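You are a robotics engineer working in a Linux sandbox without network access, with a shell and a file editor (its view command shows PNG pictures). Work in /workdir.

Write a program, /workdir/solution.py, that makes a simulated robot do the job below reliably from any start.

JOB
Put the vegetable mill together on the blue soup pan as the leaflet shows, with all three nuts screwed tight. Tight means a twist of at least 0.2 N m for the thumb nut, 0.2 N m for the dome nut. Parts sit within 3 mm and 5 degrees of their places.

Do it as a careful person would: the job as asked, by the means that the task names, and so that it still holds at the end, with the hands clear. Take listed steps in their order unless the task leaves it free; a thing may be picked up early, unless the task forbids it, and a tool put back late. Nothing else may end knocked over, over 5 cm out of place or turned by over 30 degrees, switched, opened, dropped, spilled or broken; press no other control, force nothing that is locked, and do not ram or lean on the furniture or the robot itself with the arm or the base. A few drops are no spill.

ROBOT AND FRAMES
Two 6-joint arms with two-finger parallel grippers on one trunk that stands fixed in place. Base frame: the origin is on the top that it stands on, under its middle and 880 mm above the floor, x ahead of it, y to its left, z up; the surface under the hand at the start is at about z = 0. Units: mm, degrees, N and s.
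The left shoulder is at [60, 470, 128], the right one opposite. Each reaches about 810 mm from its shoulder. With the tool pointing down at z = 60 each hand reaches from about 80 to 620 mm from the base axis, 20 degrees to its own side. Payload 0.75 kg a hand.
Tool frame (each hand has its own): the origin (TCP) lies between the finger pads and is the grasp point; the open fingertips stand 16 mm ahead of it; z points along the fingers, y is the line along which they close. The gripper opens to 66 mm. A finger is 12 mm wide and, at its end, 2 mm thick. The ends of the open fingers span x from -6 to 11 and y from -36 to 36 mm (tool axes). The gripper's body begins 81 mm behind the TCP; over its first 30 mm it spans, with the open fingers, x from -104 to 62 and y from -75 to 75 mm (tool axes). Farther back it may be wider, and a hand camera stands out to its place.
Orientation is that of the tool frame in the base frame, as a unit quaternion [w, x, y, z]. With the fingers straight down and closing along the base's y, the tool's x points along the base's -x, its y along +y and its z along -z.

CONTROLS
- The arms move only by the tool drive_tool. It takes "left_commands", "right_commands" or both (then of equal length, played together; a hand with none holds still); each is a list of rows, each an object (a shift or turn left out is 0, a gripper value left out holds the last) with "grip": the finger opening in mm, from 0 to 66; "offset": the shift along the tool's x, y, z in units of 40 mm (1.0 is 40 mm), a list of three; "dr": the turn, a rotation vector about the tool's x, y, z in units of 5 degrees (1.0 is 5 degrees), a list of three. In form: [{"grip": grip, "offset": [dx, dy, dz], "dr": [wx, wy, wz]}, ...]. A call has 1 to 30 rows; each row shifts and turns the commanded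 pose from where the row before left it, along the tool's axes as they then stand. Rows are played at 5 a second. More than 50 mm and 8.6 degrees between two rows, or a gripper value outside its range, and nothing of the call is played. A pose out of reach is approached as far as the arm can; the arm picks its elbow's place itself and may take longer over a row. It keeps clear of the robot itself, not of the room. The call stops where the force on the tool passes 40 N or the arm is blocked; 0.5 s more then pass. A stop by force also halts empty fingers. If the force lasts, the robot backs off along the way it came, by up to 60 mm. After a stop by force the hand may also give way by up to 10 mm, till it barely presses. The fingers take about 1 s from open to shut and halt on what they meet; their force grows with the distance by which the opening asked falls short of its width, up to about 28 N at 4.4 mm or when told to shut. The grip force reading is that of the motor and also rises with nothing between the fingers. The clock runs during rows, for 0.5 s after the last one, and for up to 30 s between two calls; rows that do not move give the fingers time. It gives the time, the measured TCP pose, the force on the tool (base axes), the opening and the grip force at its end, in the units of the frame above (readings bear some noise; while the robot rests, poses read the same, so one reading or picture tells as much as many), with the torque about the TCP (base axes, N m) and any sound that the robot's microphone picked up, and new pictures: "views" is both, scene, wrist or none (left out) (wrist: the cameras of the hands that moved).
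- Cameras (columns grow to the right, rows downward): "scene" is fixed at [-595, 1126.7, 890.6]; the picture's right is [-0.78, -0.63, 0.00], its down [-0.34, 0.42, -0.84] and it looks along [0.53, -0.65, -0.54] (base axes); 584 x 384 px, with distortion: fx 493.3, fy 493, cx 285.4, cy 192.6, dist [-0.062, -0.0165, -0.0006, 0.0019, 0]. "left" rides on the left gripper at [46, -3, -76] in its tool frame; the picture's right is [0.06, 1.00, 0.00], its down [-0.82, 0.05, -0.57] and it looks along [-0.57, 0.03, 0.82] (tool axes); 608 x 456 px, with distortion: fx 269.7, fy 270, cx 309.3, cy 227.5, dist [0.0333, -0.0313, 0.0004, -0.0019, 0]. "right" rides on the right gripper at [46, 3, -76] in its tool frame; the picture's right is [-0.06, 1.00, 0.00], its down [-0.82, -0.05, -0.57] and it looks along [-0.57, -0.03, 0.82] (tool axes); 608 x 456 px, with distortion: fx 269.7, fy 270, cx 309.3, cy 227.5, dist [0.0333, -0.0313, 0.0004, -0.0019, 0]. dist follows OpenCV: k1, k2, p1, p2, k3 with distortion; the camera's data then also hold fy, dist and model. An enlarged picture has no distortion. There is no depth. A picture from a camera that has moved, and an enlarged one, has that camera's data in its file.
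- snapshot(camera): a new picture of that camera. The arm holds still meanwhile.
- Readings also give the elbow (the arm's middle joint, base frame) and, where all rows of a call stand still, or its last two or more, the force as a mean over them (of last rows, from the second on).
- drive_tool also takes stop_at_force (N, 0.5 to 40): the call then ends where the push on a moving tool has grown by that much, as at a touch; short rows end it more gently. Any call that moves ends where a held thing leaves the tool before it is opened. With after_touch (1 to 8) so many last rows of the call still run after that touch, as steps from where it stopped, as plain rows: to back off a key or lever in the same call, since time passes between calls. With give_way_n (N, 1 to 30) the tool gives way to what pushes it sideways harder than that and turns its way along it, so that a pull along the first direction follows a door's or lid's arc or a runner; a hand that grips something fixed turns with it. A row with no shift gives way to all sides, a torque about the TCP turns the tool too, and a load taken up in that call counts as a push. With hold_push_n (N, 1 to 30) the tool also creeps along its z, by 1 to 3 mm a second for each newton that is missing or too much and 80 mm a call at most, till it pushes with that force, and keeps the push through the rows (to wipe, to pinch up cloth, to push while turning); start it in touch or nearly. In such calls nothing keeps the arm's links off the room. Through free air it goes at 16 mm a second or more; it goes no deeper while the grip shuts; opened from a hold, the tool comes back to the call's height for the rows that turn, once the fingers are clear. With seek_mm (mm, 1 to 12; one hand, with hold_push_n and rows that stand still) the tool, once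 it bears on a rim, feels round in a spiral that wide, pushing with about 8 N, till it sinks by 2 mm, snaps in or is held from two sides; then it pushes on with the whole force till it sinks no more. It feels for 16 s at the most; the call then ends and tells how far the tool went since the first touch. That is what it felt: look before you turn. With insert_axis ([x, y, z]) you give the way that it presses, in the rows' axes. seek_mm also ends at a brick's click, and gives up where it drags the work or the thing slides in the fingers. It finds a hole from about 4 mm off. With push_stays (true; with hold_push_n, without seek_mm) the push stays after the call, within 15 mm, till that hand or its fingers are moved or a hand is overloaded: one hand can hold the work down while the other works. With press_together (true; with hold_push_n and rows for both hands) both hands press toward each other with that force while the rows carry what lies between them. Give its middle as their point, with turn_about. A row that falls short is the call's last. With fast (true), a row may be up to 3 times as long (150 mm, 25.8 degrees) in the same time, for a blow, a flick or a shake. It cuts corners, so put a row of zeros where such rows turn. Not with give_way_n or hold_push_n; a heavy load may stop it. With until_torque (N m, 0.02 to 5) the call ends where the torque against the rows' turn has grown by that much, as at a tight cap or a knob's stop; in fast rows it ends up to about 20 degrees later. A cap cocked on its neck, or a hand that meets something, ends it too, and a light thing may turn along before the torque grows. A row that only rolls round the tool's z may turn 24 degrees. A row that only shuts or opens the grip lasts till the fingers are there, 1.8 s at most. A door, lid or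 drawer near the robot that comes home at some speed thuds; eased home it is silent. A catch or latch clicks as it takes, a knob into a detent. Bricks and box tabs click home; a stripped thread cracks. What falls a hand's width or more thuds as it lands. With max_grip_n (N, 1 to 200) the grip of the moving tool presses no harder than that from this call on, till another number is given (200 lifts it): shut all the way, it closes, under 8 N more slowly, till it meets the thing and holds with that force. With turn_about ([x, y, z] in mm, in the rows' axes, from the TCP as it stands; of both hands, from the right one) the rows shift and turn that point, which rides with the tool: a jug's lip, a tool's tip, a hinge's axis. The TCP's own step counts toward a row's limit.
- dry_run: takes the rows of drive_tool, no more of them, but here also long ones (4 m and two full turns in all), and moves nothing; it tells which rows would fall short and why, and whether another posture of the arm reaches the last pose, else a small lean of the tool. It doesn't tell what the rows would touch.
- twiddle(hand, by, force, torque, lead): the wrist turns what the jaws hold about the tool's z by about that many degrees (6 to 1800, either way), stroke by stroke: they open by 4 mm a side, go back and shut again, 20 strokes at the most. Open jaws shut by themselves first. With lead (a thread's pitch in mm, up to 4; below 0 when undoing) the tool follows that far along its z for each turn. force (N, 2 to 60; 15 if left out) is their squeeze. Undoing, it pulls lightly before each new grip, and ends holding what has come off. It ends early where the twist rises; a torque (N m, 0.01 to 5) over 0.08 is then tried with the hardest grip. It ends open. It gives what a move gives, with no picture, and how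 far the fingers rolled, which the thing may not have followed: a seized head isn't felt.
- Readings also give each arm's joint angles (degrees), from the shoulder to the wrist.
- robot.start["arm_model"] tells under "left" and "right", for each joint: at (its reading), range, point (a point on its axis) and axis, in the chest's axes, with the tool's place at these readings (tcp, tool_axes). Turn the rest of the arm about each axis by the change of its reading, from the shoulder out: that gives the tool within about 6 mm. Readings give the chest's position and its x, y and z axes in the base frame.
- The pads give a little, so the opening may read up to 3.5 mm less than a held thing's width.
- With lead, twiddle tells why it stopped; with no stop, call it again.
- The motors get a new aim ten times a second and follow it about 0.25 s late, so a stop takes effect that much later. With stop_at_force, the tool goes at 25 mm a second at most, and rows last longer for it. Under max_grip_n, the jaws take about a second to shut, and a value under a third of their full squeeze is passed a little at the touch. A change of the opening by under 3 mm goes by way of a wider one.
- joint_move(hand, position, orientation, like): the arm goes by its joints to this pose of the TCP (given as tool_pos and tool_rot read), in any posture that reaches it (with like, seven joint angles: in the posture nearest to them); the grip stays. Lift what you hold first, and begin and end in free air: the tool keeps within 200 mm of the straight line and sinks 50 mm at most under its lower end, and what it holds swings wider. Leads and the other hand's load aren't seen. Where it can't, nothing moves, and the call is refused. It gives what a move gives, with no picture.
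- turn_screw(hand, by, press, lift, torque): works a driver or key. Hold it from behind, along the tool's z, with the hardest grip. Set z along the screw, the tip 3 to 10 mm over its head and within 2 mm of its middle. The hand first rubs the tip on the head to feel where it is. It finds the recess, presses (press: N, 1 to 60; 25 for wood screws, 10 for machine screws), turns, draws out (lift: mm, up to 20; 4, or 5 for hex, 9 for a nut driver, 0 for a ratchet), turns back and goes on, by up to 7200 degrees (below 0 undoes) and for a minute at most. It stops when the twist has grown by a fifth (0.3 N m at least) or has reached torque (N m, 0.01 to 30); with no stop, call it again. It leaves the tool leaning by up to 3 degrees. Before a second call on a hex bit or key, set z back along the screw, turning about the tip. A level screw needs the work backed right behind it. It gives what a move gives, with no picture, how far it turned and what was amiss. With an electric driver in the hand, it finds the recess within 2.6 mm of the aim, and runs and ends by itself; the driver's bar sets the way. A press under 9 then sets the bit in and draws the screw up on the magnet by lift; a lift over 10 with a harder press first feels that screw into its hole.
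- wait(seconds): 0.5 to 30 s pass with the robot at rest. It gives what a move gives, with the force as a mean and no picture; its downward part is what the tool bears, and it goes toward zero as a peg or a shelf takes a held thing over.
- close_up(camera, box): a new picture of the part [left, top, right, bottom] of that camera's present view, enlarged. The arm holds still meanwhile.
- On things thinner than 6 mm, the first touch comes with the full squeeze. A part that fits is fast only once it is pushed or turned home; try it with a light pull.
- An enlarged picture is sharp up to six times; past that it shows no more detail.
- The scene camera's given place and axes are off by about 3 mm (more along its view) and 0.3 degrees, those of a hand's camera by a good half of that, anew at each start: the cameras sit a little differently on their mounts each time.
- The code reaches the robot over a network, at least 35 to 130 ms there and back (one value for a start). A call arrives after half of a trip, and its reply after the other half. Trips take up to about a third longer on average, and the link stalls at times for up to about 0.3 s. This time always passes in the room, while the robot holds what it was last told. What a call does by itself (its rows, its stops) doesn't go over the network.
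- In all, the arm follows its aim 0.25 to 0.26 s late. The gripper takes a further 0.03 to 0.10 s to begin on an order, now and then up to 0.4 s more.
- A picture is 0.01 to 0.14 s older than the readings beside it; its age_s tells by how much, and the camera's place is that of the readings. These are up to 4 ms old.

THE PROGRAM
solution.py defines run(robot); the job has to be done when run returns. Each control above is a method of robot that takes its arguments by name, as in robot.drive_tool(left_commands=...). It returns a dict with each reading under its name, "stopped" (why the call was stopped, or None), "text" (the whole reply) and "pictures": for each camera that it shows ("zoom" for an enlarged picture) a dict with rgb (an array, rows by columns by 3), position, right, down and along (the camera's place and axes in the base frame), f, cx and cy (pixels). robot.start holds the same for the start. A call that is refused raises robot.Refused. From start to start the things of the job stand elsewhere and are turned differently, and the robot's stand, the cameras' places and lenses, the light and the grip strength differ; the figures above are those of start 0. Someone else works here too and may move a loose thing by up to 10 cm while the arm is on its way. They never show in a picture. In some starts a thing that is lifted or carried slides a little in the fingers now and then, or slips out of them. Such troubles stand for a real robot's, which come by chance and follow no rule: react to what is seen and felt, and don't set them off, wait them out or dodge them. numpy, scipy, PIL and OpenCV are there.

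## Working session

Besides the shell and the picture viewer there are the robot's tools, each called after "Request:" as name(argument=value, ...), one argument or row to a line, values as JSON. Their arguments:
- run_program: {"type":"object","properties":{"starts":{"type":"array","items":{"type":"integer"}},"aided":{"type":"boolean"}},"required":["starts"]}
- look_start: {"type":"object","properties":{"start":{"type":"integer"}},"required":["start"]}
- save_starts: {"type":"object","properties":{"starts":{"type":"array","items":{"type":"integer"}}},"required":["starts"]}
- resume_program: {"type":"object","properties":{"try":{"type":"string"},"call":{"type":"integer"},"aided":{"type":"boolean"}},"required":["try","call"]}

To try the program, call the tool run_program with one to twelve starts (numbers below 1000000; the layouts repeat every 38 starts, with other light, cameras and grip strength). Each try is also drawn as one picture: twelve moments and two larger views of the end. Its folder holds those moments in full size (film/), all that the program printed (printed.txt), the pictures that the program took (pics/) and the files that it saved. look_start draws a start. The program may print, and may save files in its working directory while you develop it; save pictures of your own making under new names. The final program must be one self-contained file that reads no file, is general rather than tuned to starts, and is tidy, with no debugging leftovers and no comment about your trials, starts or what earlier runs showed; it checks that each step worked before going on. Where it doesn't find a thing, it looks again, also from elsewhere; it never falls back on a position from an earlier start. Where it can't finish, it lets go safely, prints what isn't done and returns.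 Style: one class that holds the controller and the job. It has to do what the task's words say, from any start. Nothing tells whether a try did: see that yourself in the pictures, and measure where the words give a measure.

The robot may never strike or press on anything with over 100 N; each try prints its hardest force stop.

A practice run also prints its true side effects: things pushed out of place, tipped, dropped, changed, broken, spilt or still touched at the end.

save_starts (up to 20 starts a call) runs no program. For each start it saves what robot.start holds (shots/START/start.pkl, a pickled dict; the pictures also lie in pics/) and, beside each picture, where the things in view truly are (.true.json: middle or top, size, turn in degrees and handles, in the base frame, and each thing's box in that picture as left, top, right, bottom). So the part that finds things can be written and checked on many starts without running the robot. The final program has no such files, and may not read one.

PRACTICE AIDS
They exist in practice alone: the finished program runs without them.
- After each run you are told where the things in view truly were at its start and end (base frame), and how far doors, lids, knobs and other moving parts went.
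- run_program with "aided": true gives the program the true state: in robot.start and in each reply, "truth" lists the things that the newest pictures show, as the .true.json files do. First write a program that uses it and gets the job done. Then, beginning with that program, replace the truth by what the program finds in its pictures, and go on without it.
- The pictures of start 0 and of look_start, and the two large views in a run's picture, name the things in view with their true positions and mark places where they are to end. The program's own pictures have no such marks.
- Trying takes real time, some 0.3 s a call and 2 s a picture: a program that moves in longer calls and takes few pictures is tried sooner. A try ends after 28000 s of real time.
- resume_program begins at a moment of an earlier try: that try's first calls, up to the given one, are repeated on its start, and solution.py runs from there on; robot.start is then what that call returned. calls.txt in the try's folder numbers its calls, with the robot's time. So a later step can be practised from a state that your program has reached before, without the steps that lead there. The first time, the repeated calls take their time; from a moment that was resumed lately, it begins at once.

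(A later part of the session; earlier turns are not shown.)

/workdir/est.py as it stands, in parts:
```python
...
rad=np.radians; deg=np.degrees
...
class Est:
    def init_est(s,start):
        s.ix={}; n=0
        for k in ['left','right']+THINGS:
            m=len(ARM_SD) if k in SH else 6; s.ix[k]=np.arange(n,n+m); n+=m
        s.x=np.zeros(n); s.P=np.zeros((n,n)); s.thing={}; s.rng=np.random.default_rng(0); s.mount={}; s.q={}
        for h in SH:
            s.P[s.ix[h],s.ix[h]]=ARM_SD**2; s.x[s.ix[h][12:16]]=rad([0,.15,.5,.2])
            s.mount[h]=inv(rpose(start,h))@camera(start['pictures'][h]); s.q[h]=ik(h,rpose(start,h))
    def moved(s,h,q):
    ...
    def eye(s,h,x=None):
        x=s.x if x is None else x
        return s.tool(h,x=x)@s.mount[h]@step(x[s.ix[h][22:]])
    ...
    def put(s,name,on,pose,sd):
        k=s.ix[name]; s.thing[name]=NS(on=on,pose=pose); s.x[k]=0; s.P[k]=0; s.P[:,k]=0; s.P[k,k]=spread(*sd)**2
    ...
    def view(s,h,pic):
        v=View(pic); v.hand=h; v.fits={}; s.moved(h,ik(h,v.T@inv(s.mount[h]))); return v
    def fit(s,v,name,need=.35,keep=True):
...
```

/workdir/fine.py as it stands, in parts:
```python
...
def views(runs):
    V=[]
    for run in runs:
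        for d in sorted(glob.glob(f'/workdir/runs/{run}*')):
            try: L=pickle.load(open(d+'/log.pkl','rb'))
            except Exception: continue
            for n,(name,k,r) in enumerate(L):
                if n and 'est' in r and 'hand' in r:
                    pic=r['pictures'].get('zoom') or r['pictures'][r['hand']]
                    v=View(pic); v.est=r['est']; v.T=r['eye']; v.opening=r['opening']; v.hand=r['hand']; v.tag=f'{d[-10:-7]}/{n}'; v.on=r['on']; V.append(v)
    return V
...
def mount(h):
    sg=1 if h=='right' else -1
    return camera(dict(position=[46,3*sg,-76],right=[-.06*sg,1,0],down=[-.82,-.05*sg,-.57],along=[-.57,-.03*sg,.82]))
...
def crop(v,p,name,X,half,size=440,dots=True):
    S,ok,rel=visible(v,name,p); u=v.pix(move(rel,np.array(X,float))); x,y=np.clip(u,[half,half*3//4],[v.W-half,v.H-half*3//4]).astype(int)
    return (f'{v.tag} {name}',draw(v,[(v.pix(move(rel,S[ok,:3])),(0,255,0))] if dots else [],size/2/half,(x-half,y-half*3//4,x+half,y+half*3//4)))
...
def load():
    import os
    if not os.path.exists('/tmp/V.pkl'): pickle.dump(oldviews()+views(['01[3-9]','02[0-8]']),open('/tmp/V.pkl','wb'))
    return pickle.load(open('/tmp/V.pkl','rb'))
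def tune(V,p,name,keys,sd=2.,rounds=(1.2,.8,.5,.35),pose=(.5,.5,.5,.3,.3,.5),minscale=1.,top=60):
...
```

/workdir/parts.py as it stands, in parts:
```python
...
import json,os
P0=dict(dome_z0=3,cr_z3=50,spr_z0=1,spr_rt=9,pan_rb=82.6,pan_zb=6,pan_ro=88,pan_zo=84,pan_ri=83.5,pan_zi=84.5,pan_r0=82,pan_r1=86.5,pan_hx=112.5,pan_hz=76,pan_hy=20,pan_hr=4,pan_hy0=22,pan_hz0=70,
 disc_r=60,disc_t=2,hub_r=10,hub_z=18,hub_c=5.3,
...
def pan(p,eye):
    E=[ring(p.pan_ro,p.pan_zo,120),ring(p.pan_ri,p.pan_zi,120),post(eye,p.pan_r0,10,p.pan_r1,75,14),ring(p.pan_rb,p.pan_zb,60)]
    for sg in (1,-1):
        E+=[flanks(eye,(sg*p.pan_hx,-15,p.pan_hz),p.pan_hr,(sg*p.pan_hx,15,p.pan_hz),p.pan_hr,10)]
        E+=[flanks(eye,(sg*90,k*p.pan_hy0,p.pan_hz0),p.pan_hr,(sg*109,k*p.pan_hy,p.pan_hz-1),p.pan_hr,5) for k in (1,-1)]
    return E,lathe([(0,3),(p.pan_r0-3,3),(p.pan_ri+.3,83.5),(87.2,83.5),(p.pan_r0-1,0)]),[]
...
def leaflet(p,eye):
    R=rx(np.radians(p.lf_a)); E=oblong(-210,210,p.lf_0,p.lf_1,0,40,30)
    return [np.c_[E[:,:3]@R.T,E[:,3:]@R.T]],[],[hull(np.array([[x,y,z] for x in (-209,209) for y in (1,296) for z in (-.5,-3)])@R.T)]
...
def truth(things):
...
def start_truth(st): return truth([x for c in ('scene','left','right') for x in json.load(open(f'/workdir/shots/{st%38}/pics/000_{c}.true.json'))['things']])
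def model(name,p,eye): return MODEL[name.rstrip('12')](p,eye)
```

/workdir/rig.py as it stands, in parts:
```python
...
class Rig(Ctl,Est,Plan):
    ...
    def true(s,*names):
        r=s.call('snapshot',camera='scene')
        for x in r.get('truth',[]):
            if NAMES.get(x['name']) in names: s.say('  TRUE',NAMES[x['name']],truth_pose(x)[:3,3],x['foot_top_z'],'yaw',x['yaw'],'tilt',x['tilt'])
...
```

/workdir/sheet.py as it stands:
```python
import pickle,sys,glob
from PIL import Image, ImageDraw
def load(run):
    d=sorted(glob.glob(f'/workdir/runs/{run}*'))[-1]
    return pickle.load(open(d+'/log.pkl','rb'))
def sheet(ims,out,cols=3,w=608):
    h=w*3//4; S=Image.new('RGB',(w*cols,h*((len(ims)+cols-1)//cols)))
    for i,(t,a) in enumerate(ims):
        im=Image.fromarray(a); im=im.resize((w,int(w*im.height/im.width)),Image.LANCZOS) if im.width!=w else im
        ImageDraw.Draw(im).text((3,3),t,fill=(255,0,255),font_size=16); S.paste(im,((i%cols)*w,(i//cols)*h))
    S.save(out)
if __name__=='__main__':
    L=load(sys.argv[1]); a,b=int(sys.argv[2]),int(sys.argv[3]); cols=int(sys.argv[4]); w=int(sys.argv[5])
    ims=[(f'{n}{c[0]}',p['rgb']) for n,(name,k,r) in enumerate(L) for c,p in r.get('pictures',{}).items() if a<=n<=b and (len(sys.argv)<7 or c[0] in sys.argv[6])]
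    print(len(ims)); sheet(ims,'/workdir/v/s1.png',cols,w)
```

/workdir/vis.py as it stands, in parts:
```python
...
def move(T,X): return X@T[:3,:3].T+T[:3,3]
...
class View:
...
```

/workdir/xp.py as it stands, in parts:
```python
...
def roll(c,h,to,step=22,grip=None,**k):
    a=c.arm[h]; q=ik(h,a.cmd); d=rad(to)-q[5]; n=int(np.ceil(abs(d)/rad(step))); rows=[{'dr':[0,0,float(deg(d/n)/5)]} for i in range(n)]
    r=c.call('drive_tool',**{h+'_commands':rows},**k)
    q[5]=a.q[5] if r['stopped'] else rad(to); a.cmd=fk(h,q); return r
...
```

View /workdir/v/s1.png

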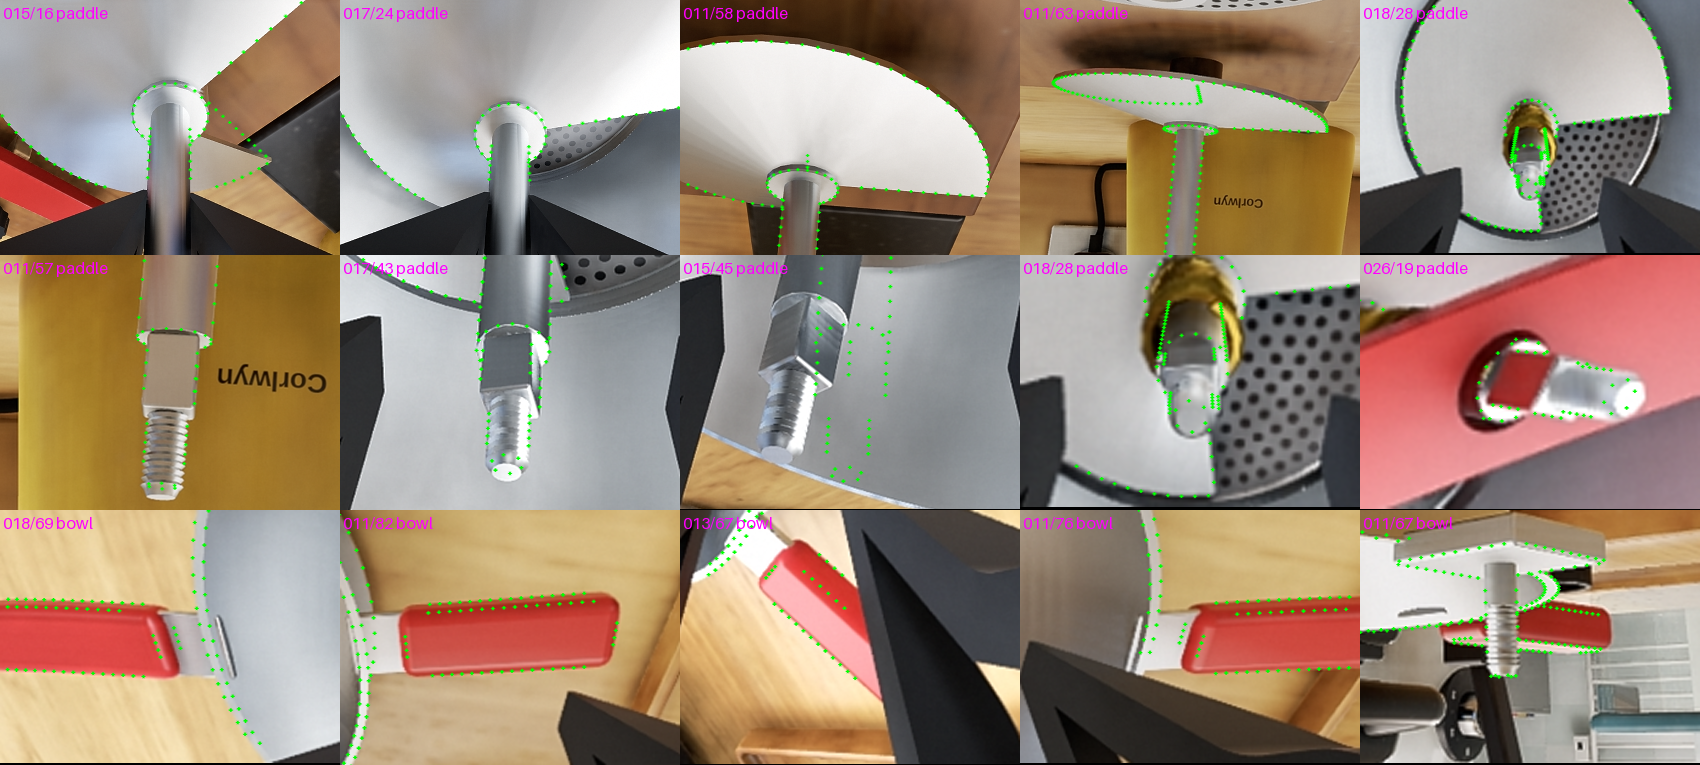

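```bash
mkdir -p /workdir/src && cd /workdir/src && cat > a_geometry.py <<'E'
"""Put the vegetable mill together on the soup pan.

The hand cameras find the parts by colour and fit their outlines. One Kalman filter holds the poses of all
parts together with the errors of both arms, so every picture improves both. Each part is picked, looked at in
the fingers, lowered by feel and checked on its seat; what one hand cannot bring all the way is handed over
by way of the counter. Lengths are in mm; poses are 4 x 4 matrices.
"""
import copy
from types import SimpleNamespace

import cv2
import numpy as np
from numpy import degrees as deg, radians as rad
from numpy.linalg import inv, norm
from scipy.spatial import ConvexHull
from scipy.spatial.transform import Rotation


# ---------------------------------------------------------------- poses

def ry(angle):
    c, s = np.cos(angle), np.sin(angle)
    return np.array([[c, 0, s], [0, 1, 0], [-s, 0, c]])


def rz(angle):
    c, s = np.cos(angle), np.sin(angle)
    return np.array([[c, -s, 0], [s, c, 0], [0, 0, 1]])


def frame(position=(0, 0, 0), rotation=np.eye(3)):
    pose = np.eye(4)
    pose[:3, :3], pose[:3, 3] = rotation, position
    return pose


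def upright(x=0, y=0, z=0, yaw=0):
    return frame((x, y, z), rz(rad(yaw)))


def step(change):
    """The pose of a shift and a rotation vector."""
    return frame(change[:3], cv2.Rodrigues(np.array(change[3:], float))[0])


def gap(a, b):
    """The step that leads from pose a to pose b, in a's axes."""
    return np.r_[(b[:3, 3] - a[:3, 3]) @ a[:3, :3], Rotation.from_matrix(a[:3, :3].T @ b[:3, :3]).as_rotvec()]


def carry(pose, points):
    return np.asarray(points, float) @ pose[:3, :3].T + pose[:3, 3]


def lifted(pose, height):
    return upright(z=height) @ pose


def backed(tool, distance):
    return tool @ upright(z=-distance)


def yaw_of(pose):
    return deg(np.arctan2(pose[1, 0], pose[0, 0]))


def tilt_of(pose):
    return deg(np.arccos(np.clip(pose[2, 2], -1, 1)))


def wrapped(angle, period=360):
    return (angle + period / 2) % period - period / 2


def spread(across, height, tilt, yaw):
    """Standard deviations of a pose, from mm and degrees."""
    return np.r_[across, across, height, rad([tilt, tilt, yaw])]


# ---------------------------------------------------------------- arms

SHOULDER = {'left': np.array([60, 470, 128.]), 'right': np.array([60, -470, 128.])}
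OTHER = {'left': 'right', 'right': 'left'}
UPPER_ARM, FOREARM, HAND_LENGTH, ELBOW_CRANK = 305.94, 300., 200., np.arctan2(60, 300)
JOINT_MIN, JOINT_MAX = rad([-170, -100, 20, -170, 5, -172]), rad([170, 68, 174, 170, 123, 172])
JOINT_STIFFNESS = np.array([75, 76, 145, 32, 38, 14.])
JOINT_STICTION = rad([.15, 1., .52, .16, .28, .15])
DOWN = frame(rotation=np.diag([-1., 1, -1]))


def elbow_at(hand, joints):
    return SHOULDER[hand] + rz(joints[0]) @ ry(joints[1] + ELBOW_CRANK)[:, 2] * UPPER_ARM


def forward(hand, joints):
    forearm = rz(joints[0]) @ ry(joints[1] + joints[2])
    tool = forearm @ rz(joints[3]) @ ry(joints[4]) @ rz(joints[5])
    return frame(elbow_at(hand, joints) + forearm[:, 2] * FOREARM + tool[:, 2] * HAND_LENGTH, tool)


def jacobian(hand, joints):
    tool, elbow, base = forward(hand, joints), elbow_at(hand, joints), rz(joints[0])
    forearm = base @ ry(joints[1] + joints[2])
    axes = np.array([base[:, 2], base[:, 1], base[:, 1], forearm[:, 2], forearm @ rz(joints[3])[:, 1], tool[:3, 2]])
    pivots = np.array([SHOULDER[hand]] * 2 + [elbow] + [elbow + forearm[:, 2] * FOREARM] * 3)
    return np.c_[np.cross(axes, tool[:3, 3] - pivots), axes].T


def to_wrist(hand, tool):
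    return tool[:3, 3] - tool[:3, 2] * HAND_LENGTH - SHOULDER[hand]


def inverse(hand, tool):
    wrist = to_wrist(hand, tool)
    swing, length = np.arctan2(wrist[1], wrist[0]), norm(wrist)
    bend = np.arccos(np.clip((length ** 2 - UPPER_ARM ** 2 - FOREARM ** 2) / (2 * UPPER_ARM * FOREARM), -1, 1))
    lean = np.arccos(wrist[2] / length) - np.arctan2(FOREARM * np.sin(bend), UPPER_ARM + FOREARM * np.cos(bend))
    rest = (rz(swing) @ ry(lean + bend)).T @ tool[:3, :3]
    return np.array([swing, lean - ELBOW_CRANK, bend + ELBOW_CRANK, np.arctan2(rest[1, 2], rest[0, 2]),
                     np.arccos(np.clip(rest[2, 2], -1, 1)), np.arctan2(rest[2, 1], -rest[2, 0])])


def strain(hand, tool):
    """What a tool pose costs the arm: 0 at ease, more near its limits, infinite beyond them."""
    length = norm(to_wrist(hand, tool))
    if not 150 < length < 599:
        return np.inf
    joints = inverse(hand, tool)
    spare = deg(np.minimum(joints - JOINT_MIN, JOINT_MAX - joints))[[0, 1, 3, 4, 5]].min()
    return np.inf if spare < 7 else (max(0, length - 560) / 25) ** 2 + (max(0, 20 - spare) / 10) ** 2


def raised(hand, joints, height):
    """The posture with the tool lifted to that height, drawn in where the arm is too short for it."""
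    tool = forward(hand, joints)
    wrist = to_wrist(hand, tool)
    high = wrist + [0, 0, max(0, height - tool[2, 3])]
    high[:2] *= min(1, np.sqrt(max(max(585, norm(wrist)) ** 2 - high[2] ** 2, 1e4)) / norm(high[:2]))
    return np.clip(inverse(hand, frame(high - wrist) @ tool), JOINT_MIN, JOINT_MAX)


def through(postures, pace):
    """Postures along a chain of them, so close that no part of the hand moves much more than pace."""
    path = []
    for a, b in zip(postures, postures[1:]):
        count = int(np.ceil((np.abs(b - a) * [550, 550, 400, 250, 250, 120]).max() / pace - .01))
        path += list(np.linspace(a, b, count + 1)[1:])
    return path or [postures[-1]]


def read_pose(reply, hand):
    return frame(reply[hand + '_tool_pos'], Rotation.from_quat(np.roll(reply[hand + '_tool_rot'], -1)).as_matrix())


E
cat > b_shapes.py <<'E'
# ---------------------------------------------------------------- shapes
# An edge is an array of points with their tangents. A tube (end, radius, end, radius, samples) shows two edges
# that depend on the eye. Skins (cone bands) and blocks (convex, as planes) hide what lies behind them.

def curve(points):
    tangents = points[2:] - points[:-2]
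    return np.c_[points[1:-1], tangents / norm(tangents, axis=1, keepdims=True)]


def ring(radius, z, count, x=0, span=(0, 360), flute=0, rise=0):
    share = (np.arange(-1, count + 1) + .5) / count
    angle = rad(span[0] + share * (span[1] - span[0]))
    radius = radius - flute * np.cos(12 * angle)
    return curve(np.c_[x + radius * np.cos(angle), radius * np.sin(angle), z + rise * share])


def line(a, b, count):
    return curve(np.linspace(a, b, count + 2))


def oblong(x0, x1, y0, y1, z, along_x, along_y, corner=0):
    return np.vstack([line((x0 + corner, y, z), (x1 - corner, y, z), along_x) for y in (y0, y1)]
                     + [line((x, y0 + corner, z), (x, y1 - corner, z), along_y) for x in (x0, x1)])


def post(r0, z0, r1, z1, count, x=0):
    return (x, 0, z0), r0, (x, 0, z1), r1, count


def flanks(eye, a, ra, b, rb, count):
    a, b = np.array(a, float), np.array(b, float)
    axis = (b - a) / norm(b - a)
    height = (eye - a) @ axis
    out = eye - a - height * axis
    cosine = (ra + (rb - ra) * height / norm(b - a)) / (norm(out) + 1e-6)
    if abs(cosine) > .95:
        return np.zeros((0, 6))
    sides = [(cosine * out + s * np.sqrt(1 - cosine ** 2) * np.cross(axis, out)) / norm(out) for s in (1, -1)]
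    return np.vstack([line(a + ra * side, b + rb * side, count) for side in sides])


def lathe(*profile, x=0):
    return [(x, *a, b[0], b[1] + 1e-3) for a, b in zip(profile, profile[1:])]


def box(x0, x1, y0, y1, z0, z1, shrink=.3):
    return np.c_[np.r_[-np.eye(3), np.eye(3)], np.array([-x0, -y0, -z0, x1, y1, z1]) - shrink]


def hull(points, grow=0):
    planes = ConvexHull(points).equations
    return np.c_[planes[:, :3], grow - planes[:, 3]]


def shape(edges, tubes=(), skins=(), blocks=(), filling=()):
    """A thing's model; its cloud is a thin set of points on it for keeping clear of it."""
    edges = np.vstack(edges)
    cloud = np.vstack([edges, *filling, *(flanks(np.array([900, 700, 0.]), *tube) for tube in tubes)])[:, :3]
    cloud = cloud[np.unique(np.floor(cloud / 6), axis=0, return_index=True)[1]]
    return SimpleNamespace(edges=edges, tubes=tubes, skins=np.array(skins, float), blocks=blocks, cloud=cloud)


def hidden(points, eye, model):
    """Which points the model hides from the eye."""
    distance = norm(eye - points, axis=1, keepdims=True)
    ray = (eye - points) / distance
    points, result = points + ray, np.zeros(len(points), bool)
    with np.errstate(all='ignore'):
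        if len(model.skins):
            centre, r0, z0, r1, z1 = model.skins.T
            x, y, z = points[:, :1] - centre, points[:, 1:2], points[:, 2:] - z0
            radius, growth = r0 + (r1 - r0) / (z1 - z0) * z, (r1 - r0) / (z1 - z0) * ray[:, 2:]
            a = ray[:, :1] ** 2 + ray[:, 1:2] ** 2 - growth ** 2
            b = x * ray[:, :1] + y * ray[:, 1:2] - radius * growth
            root = np.sqrt(b * b - a * (x * x + y * y - radius ** 2))
            for way in ((root - b) / a, (-root - b) / a):
                share = (z + way * ray[:, 2:]) / (z1 - z0)
                result |= ((way > 0) & (way < distance) & (share >= 0) & (share <= 1)).any(1)
        for planes in model.blocks:
            slope = ray @ planes[:, :3].T
            way = (planes[:, 3] - points @ planes[:, :3].T) / slope
            enter, leave = np.where(slope < 0, way, 0).max(1), np.where(slope >= 0, way, 1e9).min(1)
            result |= np.maximum(enter, 0) < np.minimum(leave, distance[:, 0])
    return result


def fingers(opening):
    """The fingers as the hand's camera sees them, in the tool frame."""
    edges, blocks = [], []
    for side in (1, -1):
        tip = np.array([(7.3, .2, 16.5), (-1.4, 0, 16.5), (-22, 5, -52), (7.3, 2, 16.5), (19, 22, -40),
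                        (19, 4, -37), (-22, 24, -55), (-25, 6, -60)])
        root = np.array([(x, y, z) for y in (3.5, 27)
                         for x, z in ((19, -36), (25, -40), (27, -47), (20, -58), (-20, -60), (-20, -75), (10, -75))])
        tip, root = [(points + [0, opening / 2, 0]) * [1, side, 1] for points in (tip, root)]
        edges += [line(tip[0], tip[1], 6), line(tip[1], tip[2], 24), line(tip[3], .3 * tip[3] + .7 * tip[4], 16)]
        blocks += [hull(tip, 2), hull(root, 1.7)]
    return shape(edges, blocks=blocks)


def gripper(opening):
    """The room that the gripper takes, as blocks in the tool frame."""
    finger = np.array([(x, opening / 2 + y, z) for z, xs, thick in ((16, (-4, 9), 2.5), (-45, (-22, 27), 25),
                                                                    (-81, (-22, 22), 28))
                       for x in xs for y in (0, thick)])
    return [hull(finger), hull(finger * [1, -1, 1]), box(-30, 30, -75, 75, -110, -81), box(30, 64, -14, 14, -97, -73),
            box(-104, -30, -24, 24, -140, -81), box(-35, 35, -35, 35, -235, -110)]


# Each part has its origin at its foot, on its axis; that of the crank is under its square hole.
BOTH = (1, -1)
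STUD, KNOB = 108, 66.5
PAGE = np.array([[1, 0, 0], [0, .53, -.848], [0, .848, .53]])
SHAPES = {
    'pan': shape(
        [ring(87.8, 85, 120), ring(82.7, 85, 120), ring(83.4, 6, 60)],
        [post(83.2, 10, 86.7, 75, 14)] + [((s * 108.8, -15, 68.6), 4.2, (s * 108.8, 15, 68.6), 4.2, 12) for s in BOTH]
        + [((s * 90, t * 23, 67.7), 4.2, (s * 106, t * 20, 67.6), 4.2, 6) for s in BOTH for t in BOTH],
        lathe((0, 3), (80.2, 3), (83, 83.5), (87.2, 83.5), (82.2, 0)),
        filling=[ring(85, z, 60) for z in (30, 58)]),
    'bowl': shape(
        [ring(98.1, 70, 120), ring(94.8, 70, 120), ring(49.8, 2.9, 80), ring(61.1, 11.9, 60), ring(92.2, 14.7, 80)]
        + [oblong(x, x + 30, -13.9, 13.9, 74.1, 10, 10) for x in (93, -123)]
        + [ring(2.2, 94, 6, s * STUD) for s in BOTH] + [oblong(-11, 11, -184.4, -113, z, 4, 16, 5) for z in (72.6, 61)],
        [post(2.8, 77, 2.8, 92, 6, s * STUD) for s in BOTH],
        lathe((50.3, 0), (50.3, 2.6), (61.4, 2.6), (61.6, 11.6), (95.1, 69.7), (97.6, 69.7), (64.1, 14.4), (91.7, 14.4))
        + [skin for s in BOTH for skin in lathe((2.6, 73), (2.6, 92), x=s * STUD)],
        [box(x, x + 30, -13.9, 13.9, 70, 74.1) for x in (93, -123)] + [box(-11, 11, -184.4, -113, 61, 72.6)],
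        [ring(61 + .587 * (z - 12), z, 60) for z in (26, 41, 56)]),
    'board': shape([oblong(-137.5, 137.5, -125, 125, z, 40, 40, 4) for z in (9, 0)],
                   blocks=[box(-137.3, 137.3, -124.8, 124.8, 0, 8.8)]),
    'leaflet': shape(
        [oblong(-210, 210, 2, 308, 0, 40, 30) @ np.kron(np.eye(2), PAGE.T)],
        blocks=[hull([PAGE @ (x, y, z) for x in (-209, 209) for y in (1, 296) for z in (-.5, -3)])],
        filling=[line((x, 0, 0), (x, 163, 261), 16) for x in range(-210, 211, 20)]
        + [line((x, 0, 0), (x, 193, 0), 12) for x in (-210, 210)]),
    'disc': shape([ring(60, 3, 100), ring(11.1, 18, 30), ring(4.2, 18, 20)], [post(11.1, 4, 11.1, 17, 6)],
                  lathe((59.5, 0), (59.5, 2.5), (10.8, 2.5), (10.8, 17.5), (0, 17.5))),
    'paddle': shape(
        [ring(10.8, 25.5, 24), ring(5.5, 78.4, 16), ring(2.1, 100.5, 6), ring(56, 3.6, 70, span=(-90, -360), rise=20.8),
         line((0, -14, 3.6), (0, -56, 3.6), 10), line((14, 0, 24.4), (56, 0, 24.4), 10)]
        + [line((s * 3.7, t * 3.7, 79.5), (s * 3.7, t * 3.7, 89), 4) for s in BOTH for t in BOTH],
        [post(5.5, 27.5, 5.5, 78.4, 16), post(2.9, 90, 2.9, 98, 5)],
        lathe((10.5, 25.2), (5.2, 25.2), (5.2, 78.1), (0, 78.1), (2.5, 89), (2.5, 99), (0, 99)),
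        [box(-3.7, 3.7, -3.7, 3.7, 70, 89)], [ring(30, 22, 16), ring(4, 0, 4)]),
    'spring': shape([ring(8.9, 38.3, 24), ring(7.2, 38.6, 24), ring(8.9, 3, 24)], [post(8.9, 1, 8.9, 39, 16)],
                    lathe((7, 0), (8.5, 0), (8.5, 36))),
    'bar': shape([oblong(-122, 122, -12.9, 12.9, z, 40, 5, 7) for z in (7.7, .3)] + [ring(6.1, 8, 24)]
                 + [ring(3.6, 8, 16, s * STUD) for s in BOTH], blocks=[box(-122, 122, -12.9, 12.9, .5, 7.5)]),
    'nut': shape([ring(13, z, 48, flute=.45) for z in (16, 5.1)] + [ring(3.1, 16, 16)],
                 skins=lathe((12.5, 5.1), (12.5, 15.7), (0, 15.7))),
    'crank': shape(
        [oblong(-4, 4, -4, 4, 11.1, 5, 5), ring(7.8, 11.1, 12, KNOB), ring(11.4, 44.2, 16, KNOB), ring(7.1, 50, 14, KNOB)]
        + [line((0, s * 10.5, z), (KNOB, s * 10.5, z), 20) for s in BOTH for z in (11.1, 0)]
        + [ring(10.5, z, 10, x, span) for z in (11.1, 0) for x, span in ((-1.8, (90, 270)), (68, (-90, 90)))],
        [post(7.8, 11.1, 11.4, 30, 8, KNOB), post(11.4, 30, 11.4, 44.2, 4, KNOB)],
        lathe((7.5, 11.1), (11.1, 30), (11.1, 44.2), (6.8, 49.7), (0, 49.7), x=KNOB)
        + [skin for x in (-1.8, 68) for skin in lathe((10.1, 0), (10.1, 10.8), (0, 10.8), x=x)],
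        [box(0, KNOB, -10.5, 10.5, 0, 11.1)]),
    'dome': shape([ring(12.5, 2.7, 48, flute=.4), ring(12.4, 15.8, 36), ring(11, 19.6, 36)], [post(12.8, 4, 12.8, 14, 5)],
                  lathe((12, 2.7), (12, 14.8), (10.7, 19.3), (0, 19.3))),
}
SHAPES['nut 1'] = SHAPES['nut 2'] = SHAPES.pop('nut')


E
cd /workdir && cat > t_cal.py <<'E'
# calibrate the survey views with truth seeds, for colour statistics
import pickle,glob,sys
from est import *
np.set_printoptions(precision=1,suppress=True,linewidth=200)
out=[]
for d in sorted(glob.glob('runs/029_*')):
    st=int(d.split('start')[1]); L=pickle.load(open(d+'/log.pkl','rb')); e=Est(); e.init_est(L[0][2]); e.r=L[0][2]
    for n,O in start_truth(st).items(): e.put(n,None,O,(1,1,.5,.3,.3,1) if n!='leaflet' else (8,8,1,1,1,2))
    V=[]
    for n,(name,k,r) in enumerate(L):
        if name=='snapshot':
            h=k['camera']; v=e.view(h,r['pictures'][h]); T0=e.eye(h)
            names=sorted(e.thing,key=lambda m:-len(e.edges(v,m)(inv(T0)@e.pose(m)))*(m!='leaflet'))
            e.fit(v,names[0],keep=False,need=.45)
            for m in names: e.fit(v,m,need=.45)
            V.append(dict(pic=r['pictures'][h],T=e.eye(h),hand=h,n=n,q={m:(f.quality,f.count) for m,f in v.fits.items() if f}))
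    print(st,[round(np.mean([q for q,c in v['q'].values()] or [0]),2) for v in V],gap(start_truth(st)['leaflet'],e.pose('leaflet'))*[1,1,1,57,57,57],flush=True)
    out.append((st,V,{m:e.pose(m) for m in e.thing}))
pickle.dump(out,open('/tmp/cal.pkl','wb'))
E
OMP_NUM_THREADS=1 python3 t_cal.py 2>&1 | sed 's/np.float64//g' | tr -d '()'
```

```text
12 [0.79, 0.79, 0.74, 0.78, 0.81, 0.68, 0.69, 0.64, 0.71, 0.68] [14.3  0.4 -0.5  2.  -0.2  0.6]
14 [0.72, 0.61, 0.78, 0.68, 0.7, 0.7, 0.7, 0.61, 0.67, 0.7] [ 9.8 -1.7  1.7  0.9 -0.5  0.1]
17 [0.74, 0.75, 0.0, 0.73, 0.77, 0.71, 0.74, 0.71, 0.79, 0.71] [ 2.3 -2.5  1.   2.1 -0.3 -0.2]
19 [0.64, 0.66, 0.76, 0.61, 0.67, 0.71, 0.76, 0.68, 0.64, 0.93] [ 5.3 -1.1  0.6  1.9 -0.6 -0.3]
Traceback most recent call last:
  File "/workdir/t_cal.py", line 17, in <module>
    printst,[roundnp.mean[q for q,c in v['q'].values] or [0],2 for v in V],gapstart_truthst['leaflet'],e.pose'leaflet'*[1,1,1,57,57,57],flush=True
                                                                                      ~~~~~~~~~~~~~~~^^^^^^^^^^^
KeyError: 'leaflet'
```

```bash
cd /workdir && python3 - <<'E'
s=open('t_cal.py').read()
s=s.replace("for n,O in start_truth(st).items():","TT=start_truth(st); TT.update({k:v for k,v in truth([x for l in L for x in l[2].get('truth',[])]).items() if k not in TT})\n    for n,O in TT.items():").replace("start_truth(st)['leaflet']","TT['leaflet']")
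open('t_cal.py','w').write(s)
E
OMP_NUM_THREADS=1 python3 t_cal.py 2>&1 | sed 's/np.float64//g' | tr -d '()' | cut -c1-120; sed -i 's/E=oblong(-210,210,p.lf_0/E=oblong(-p.lf_w,p.lf_w,p.lf_0/; s/^P0=dict(/P0=dict(lf_w=210,/' parts.py; python3 - <<'E'
import sys; sys.path.insert(0,'/workdir')
from fine import *
V=[]
for st,vs,est in pickle.load(open('/tmp/cal.pkl','rb')):
    for d in vs:
        v=View(d['pic']); v.T=d['T']; v.est=est; v.opening=66; v.hand=d['hand']; v.tag=f"{st}/{d['n']}"; V.append(v)
tune(V,P,'leaflet',['lf_w','lf_a','lf_0','lf_1'],sd=3,rounds=(2,1.5,1,1),pose=(6,6,.3,.1,.1,1.5),minscale=.5)
W=[v for v in V if v.tag in('12/23','5/23','28/15','20/23','2/17','6/15')]
sheet.sheet([crop(v,P,'leaflet',(0,0,0),304,608) for v in W],'v/s1.png',3,500)
E
```

```text
12 [0.79, 0.79, 0.74, 0.78, 0.81, 0.68, 0.69, 0.64, 0.71, 0.68] [14.3  0.4 -0.5  2.  -0.2  0.6]
14 [0.72, 0.61, 0.78, 0.68, 0.7, 0.7, 0.7, 0.61, 0.67, 0.7] [ 9.8 -1.7  1.7  0.9 -0.5  0.1]
17 [0.74, 0.75, 0.0, 0.73, 0.77, 0.71, 0.74, 0.71, 0.79, 0.71] [ 2.3 -2.5  1.   2.1 -0.3 -0.2]
19 [0.64, 0.64, 0.76, 0.61, 0.67, 0.67, 0.79, 0.69, 0.71, 0.92] [ 0.6 -1.2  2.5  2.3 -0.3 -0.1]
2 [0.81, 0.78, 0.82, 0.82, 0.76, 0.72, 0.71, 0.69, 0.67, 0.76] [ 1.4 -1.1  1.7  2.2 -0.8 -0.4]
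20 [0.72, 0.72, 0.67, 0.64, 0.67, 0.67, 0.6, 0.75, 0.73, 0.64] [ 7.3 -0.8  0.5  1.2 -0.4 -0.2]
25 [0.78, 0.77, 0.81, 0.77, 0.79, 0.77, 0.76, 0.71, 0.69, 0.89] [ 4.  -1.  -1.2  2.  -0.7 -0.4]
28 [0.78, 0.76, 0.7, 0.75, 0.78, 0.73, 0.72, 0.68, 0.7, 0.71] [14.3  1.3 -1.7  1.9 -0.5 -0.5]
5 [0.8, 0.67, 0.86, 0.79, 0.77, 0.36, 0.31, 0.27, 0.3, 0.39] [ 1.6 -3.3  0.7  2.5 -0.9  0.4]
6 [0.73, 0.71, 0.78, 0.72, 0.7, 0.7, 0.63, 0.64, 0.68, 0.68] [ 9.8 -1.5  1.1  2.7  0.1 -0. ]
leaflet 48 0.824 -> 0.824 lf_w=210.0 lf_a=58.0 lf_0=2.1 lf_1=308.0
leaflet 48 0.811 -> 0.811 lf_w=210.0 lf_a=58.0 lf_0=2.1 lf_1=308.0
leaflet 48 0.796 -> 0.796 lf_w=210.1 lf_a=58.0 lf_0=2.1 lf_1=308.0
leaflet 48 0.796 -> 0.796 lf_w=210.1 lf_a=58.0 lf_0=2.1 lf_1=307.9
```

View /workdir/v/s1.png

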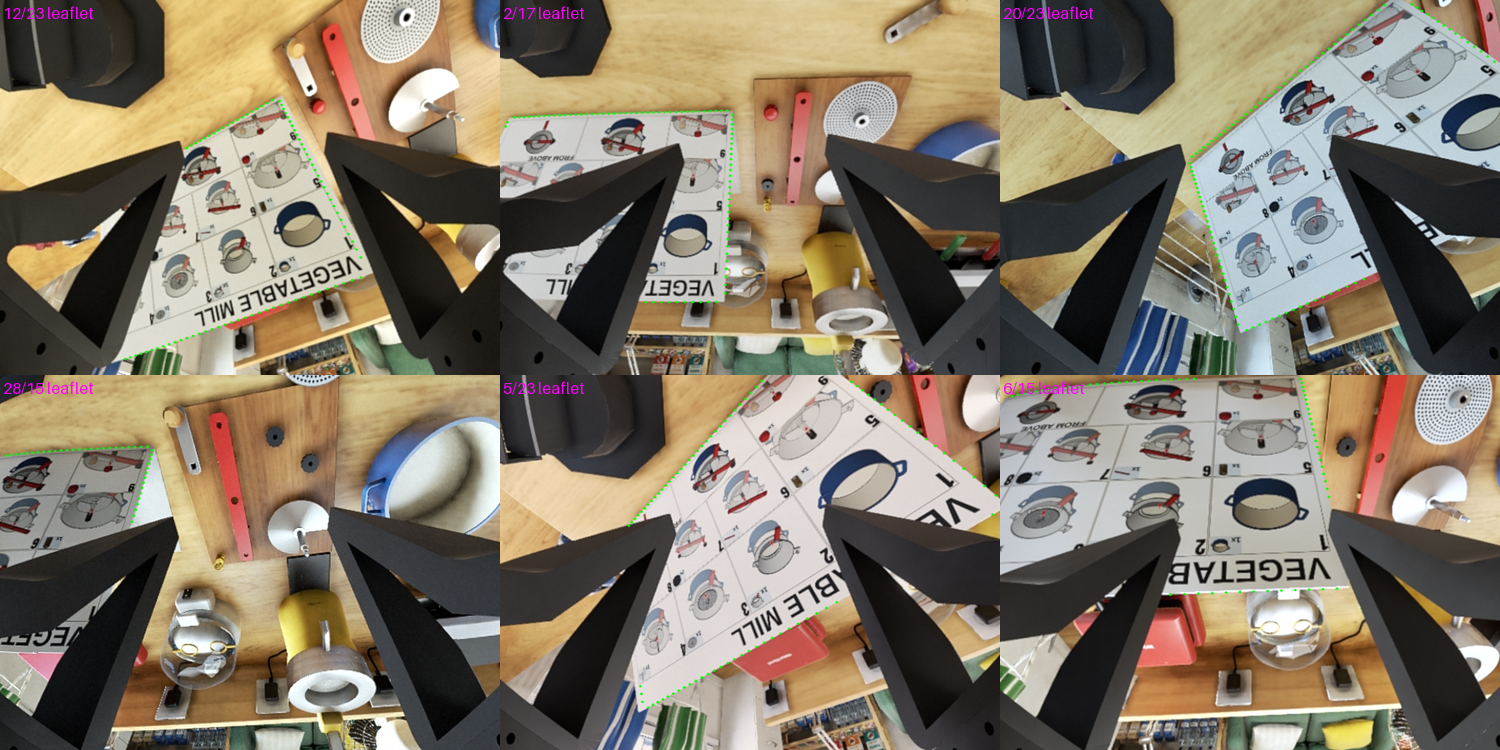

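```bash
cd /workdir && sed -i 's/PAGE = .*/PAGE = np.array([[1, 0, 0], [0, .5, -.866], [0, .866, .5]])/; s/line((x, 0, 0), (x, 163, 261), 16)/line((x, -9, -15), (x, 162, 281), 17)/' src/b_shapes.py && python3 - <<'E'
import sys; sys.path.insert(0,'/workdir')
from fine import *
R=lambda r,z,n=24,**k: ring(r,z,n,**k)[:,:3]
pr={'pan rim':('pan',R(85.2,85)),'pan handle':('pan',np.array([(s*108.8,y,70) for s in(1,-1) for y in(-12,0,12)])),'pan in':('pan',R(70,85)),
'bowl wall':('bowl',R(84,52)),'bowl lug':('bowl',np.array([(s*117,y,74) for s in(1,-1) for y in(-9,9)])),'bowl handle':('bowl',np.array([(0,y,72) for y in range(-180,-118,10)])),
'board':('board',np.array([(x,s*118,9) for x in range(-130,131,20) for s in(1,-1)])),'counter':('board',np.array([(x,y,0) for x in range(-130,131,20) for y in(-150,-190)]+[(x,y,0) for x in range(-130,131,20) for y in(150,190)])),
'disc':('disc',R(38,3)),'paddle':('paddle',ring(36,3.6,24,a0=A0-.2,a1=A1+.2,rise=20)[:,:3]),'bar':('bar',np.array([(x,0,8) for x in(-90,-60,-30,30,60,90)])),
'crank':('crank',np.array([(x,0,11) for x in(12,20,28,36)])),'knob':('crank',R(3,50,4,c=(66.5,0))),'nut':('nut1',R(8,16,6)),'dome':('dome',R(6,20,6)),'spring':('spring',np.vstack([R(5,z,6) for z in(15,25,35)])),
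'leaflet':('leaflet',np.array([(x,y*.5,y*.866) for x in(-205,205) for y in range(10,300,20)]))}
D={k:[] for k in pr}
for st,vs,est in pickle.load(open('/tmp/cal.pkl','rb')):
    for d in vs:
        if st==5 and d['hand']=='right': continue
        v=View(d['pic']); v.T=d['T']; M=mount(d['hand']); im=v.rgb.astype(np.float32); b=cv2.GaussianBlur(im,(0,0),1); L=np.log(b+8); g=np.log(im.mean(2)+8)
        busy=np.sqrt(cv2.GaussianBlur((g-cv2.GaussianBlur(g,(0,0),2))**2,(0,0),2.5))
        for k,(n,X) in pr.items():
            if n not in est: continue
            W=move(est[n],X); Y=move(inv(v.T),W); u=v.pix(Y); ok=(Y[:,2]>20)&(Y[:,2]<600)&(u>2).all(1)&(u<[v.W-3,v.H-3]).all(1)
            ok&=~hidden(move(M,Y),M[:3,3],[],[B+[0,0,0,3] for B in fingers(P,66)[1]])
            for m,Q in est.items():
                if m!=n or k=='counter': e=(inv(Q)@v.T)[:3,3]; ok&=~hidden(move(inv(Q),W),e,*model(m,P,e)[1:])
            if k=='counter': ok&=W[:,0]<est['board'][0,3]
            for x,y in np.rint(u[ok]).astype(int): l=L[y,x]; D[k].append((l[0]-l[1],l[1]-l[2],b[y,x].max(),busy[y,x]))
print('                R/G            G/B              max              busy   (5,25,50,75,95%)')
for k,a in D.items():
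    q=np.percentile(a,[5,25,50,75,95],axis=0).T
    print(f'{k:11}',len(a),*[' '.join(f'{x:.2f}' for x in r)+' |' if i!=2 else ' '.join(f'{x:.0f}' for x in r)+' |' for i,r in enumerate(q)])
E
```

```text
                R/G            G/B              max              busy   (5,25,50,75,95%)
pan rim     906 -0.38 -0.21 -0.08 -0.03 0.02 | -0.42 -0.26 -0.10 -0.03 0.02 | 136 159 184 208 229 | 0.04 0.07 0.10 0.14 0.22 |
pan handle  229 -0.33 -0.22 -0.14 -0.08 -0.02 | -0.37 -0.26 -0.19 -0.12 -0.06 | 120 143 172 191 222 | 0.09 0.14 0.19 0.26 0.38 |
pan in      906 -0.05 0.00 0.04 0.07 0.12 | 0.00 0.05 0.11 0.17 0.25 | 106 164 191 216 251 | 0.00 0.01 0.02 0.04 0.10 |
bowl wall   567 -0.07 -0.00 0.03 0.08 0.13 | -0.06 0.01 0.05 0.11 0.18 | 95 122 144 171 202 | 0.01 0.01 0.01 0.05 0.18 |
bowl lug    84 -0.05 -0.00 0.02 0.03 0.06 | -0.02 0.01 0.03 0.05 0.12 | 171 194 227 252 255 | 0.03 0.05 0.08 0.13 0.20 |
bowl handle 128 0.53 0.64 0.77 0.96 1.15 | -0.03 0.00 0.03 0.13 0.17 | 178 200 212 216 225 | 0.01 0.02 0.03 0.04 0.09 |
board       1101 0.02 0.20 0.27 0.34 0.43 | 0.02 0.22 0.33 0.46 0.58 | 122 147 167 184 208 | 0.02 0.03 0.05 0.10 0.17 |
counter     977 0.00 0.10 0.15 0.18 0.25 | 0.04 0.27 0.36 0.42 0.49 | 149 180 196 210 231 | 0.01 0.01 0.02 0.03 0.07 |
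disc        1332 -0.10 -0.04 -0.01 0.01 0.03 | -0.06 -0.04 0.00 0.03 0.05 | 159 173 185 198 217 | 0.04 0.09 0.15 0.21 0.32 |
paddle      888 -0.05 -0.01 0.00 0.03 0.09 | -0.04 -0.01 0.00 0.04 0.10 | 144 178 210 243 255 | 0.00 0.01 0.01 0.02 0.07 |
bar         263 0.33 0.45 0.83 1.14 1.25 | -0.03 -0.01 0.06 0.12 0.21 | 183 199 211 222 232 | 0.01 0.01 0.01 0.03 0.09 |
crank       175 -0.08 -0.02 0.01 0.05 0.09 | -0.04 -0.02 0.02 0.07 0.14 | 132 162 176 218 251 | 0.01 0.02 0.04 0.08 0.17 |
knob        146 0.07 0.11 0.13 0.15 0.17 | 0.27 0.32 0.35 0.39 0.47 | 182 200 212 224 242 | 0.01 0.03 0.05 0.07 0.14 |
nut         241 -0.14 -0.06 -0.01 0.03 0.10 | -0.12 -0.06 -0.01 0.05 0.15 | 40 49 74 109 132 | 0.13 0.17 0.20 0.28 0.37 |
dome        245 0.48 0.71 1.01 1.15 1.27 | -0.02 0.03 0.09 0.14 0.22 | 165 186 200 214 231 | 0.04 0.07 0.09 0.11 0.16 |
spring      452 0.05 0.10 0.14 0.21 0.32 | 0.42 0.59 0.69 0.81 1.00 | 113 158 185 206 228 | 0.08 0.12 0.15 0.20 0.29 |
leaflet     599 -0.07 -0.00 0.02 0.04 0.10 | -0.03 0.01 0.03 0.08 0.18 | 86 151 181 201 216 | 0.02 0.05 0.09 0.16 0.38 |
```

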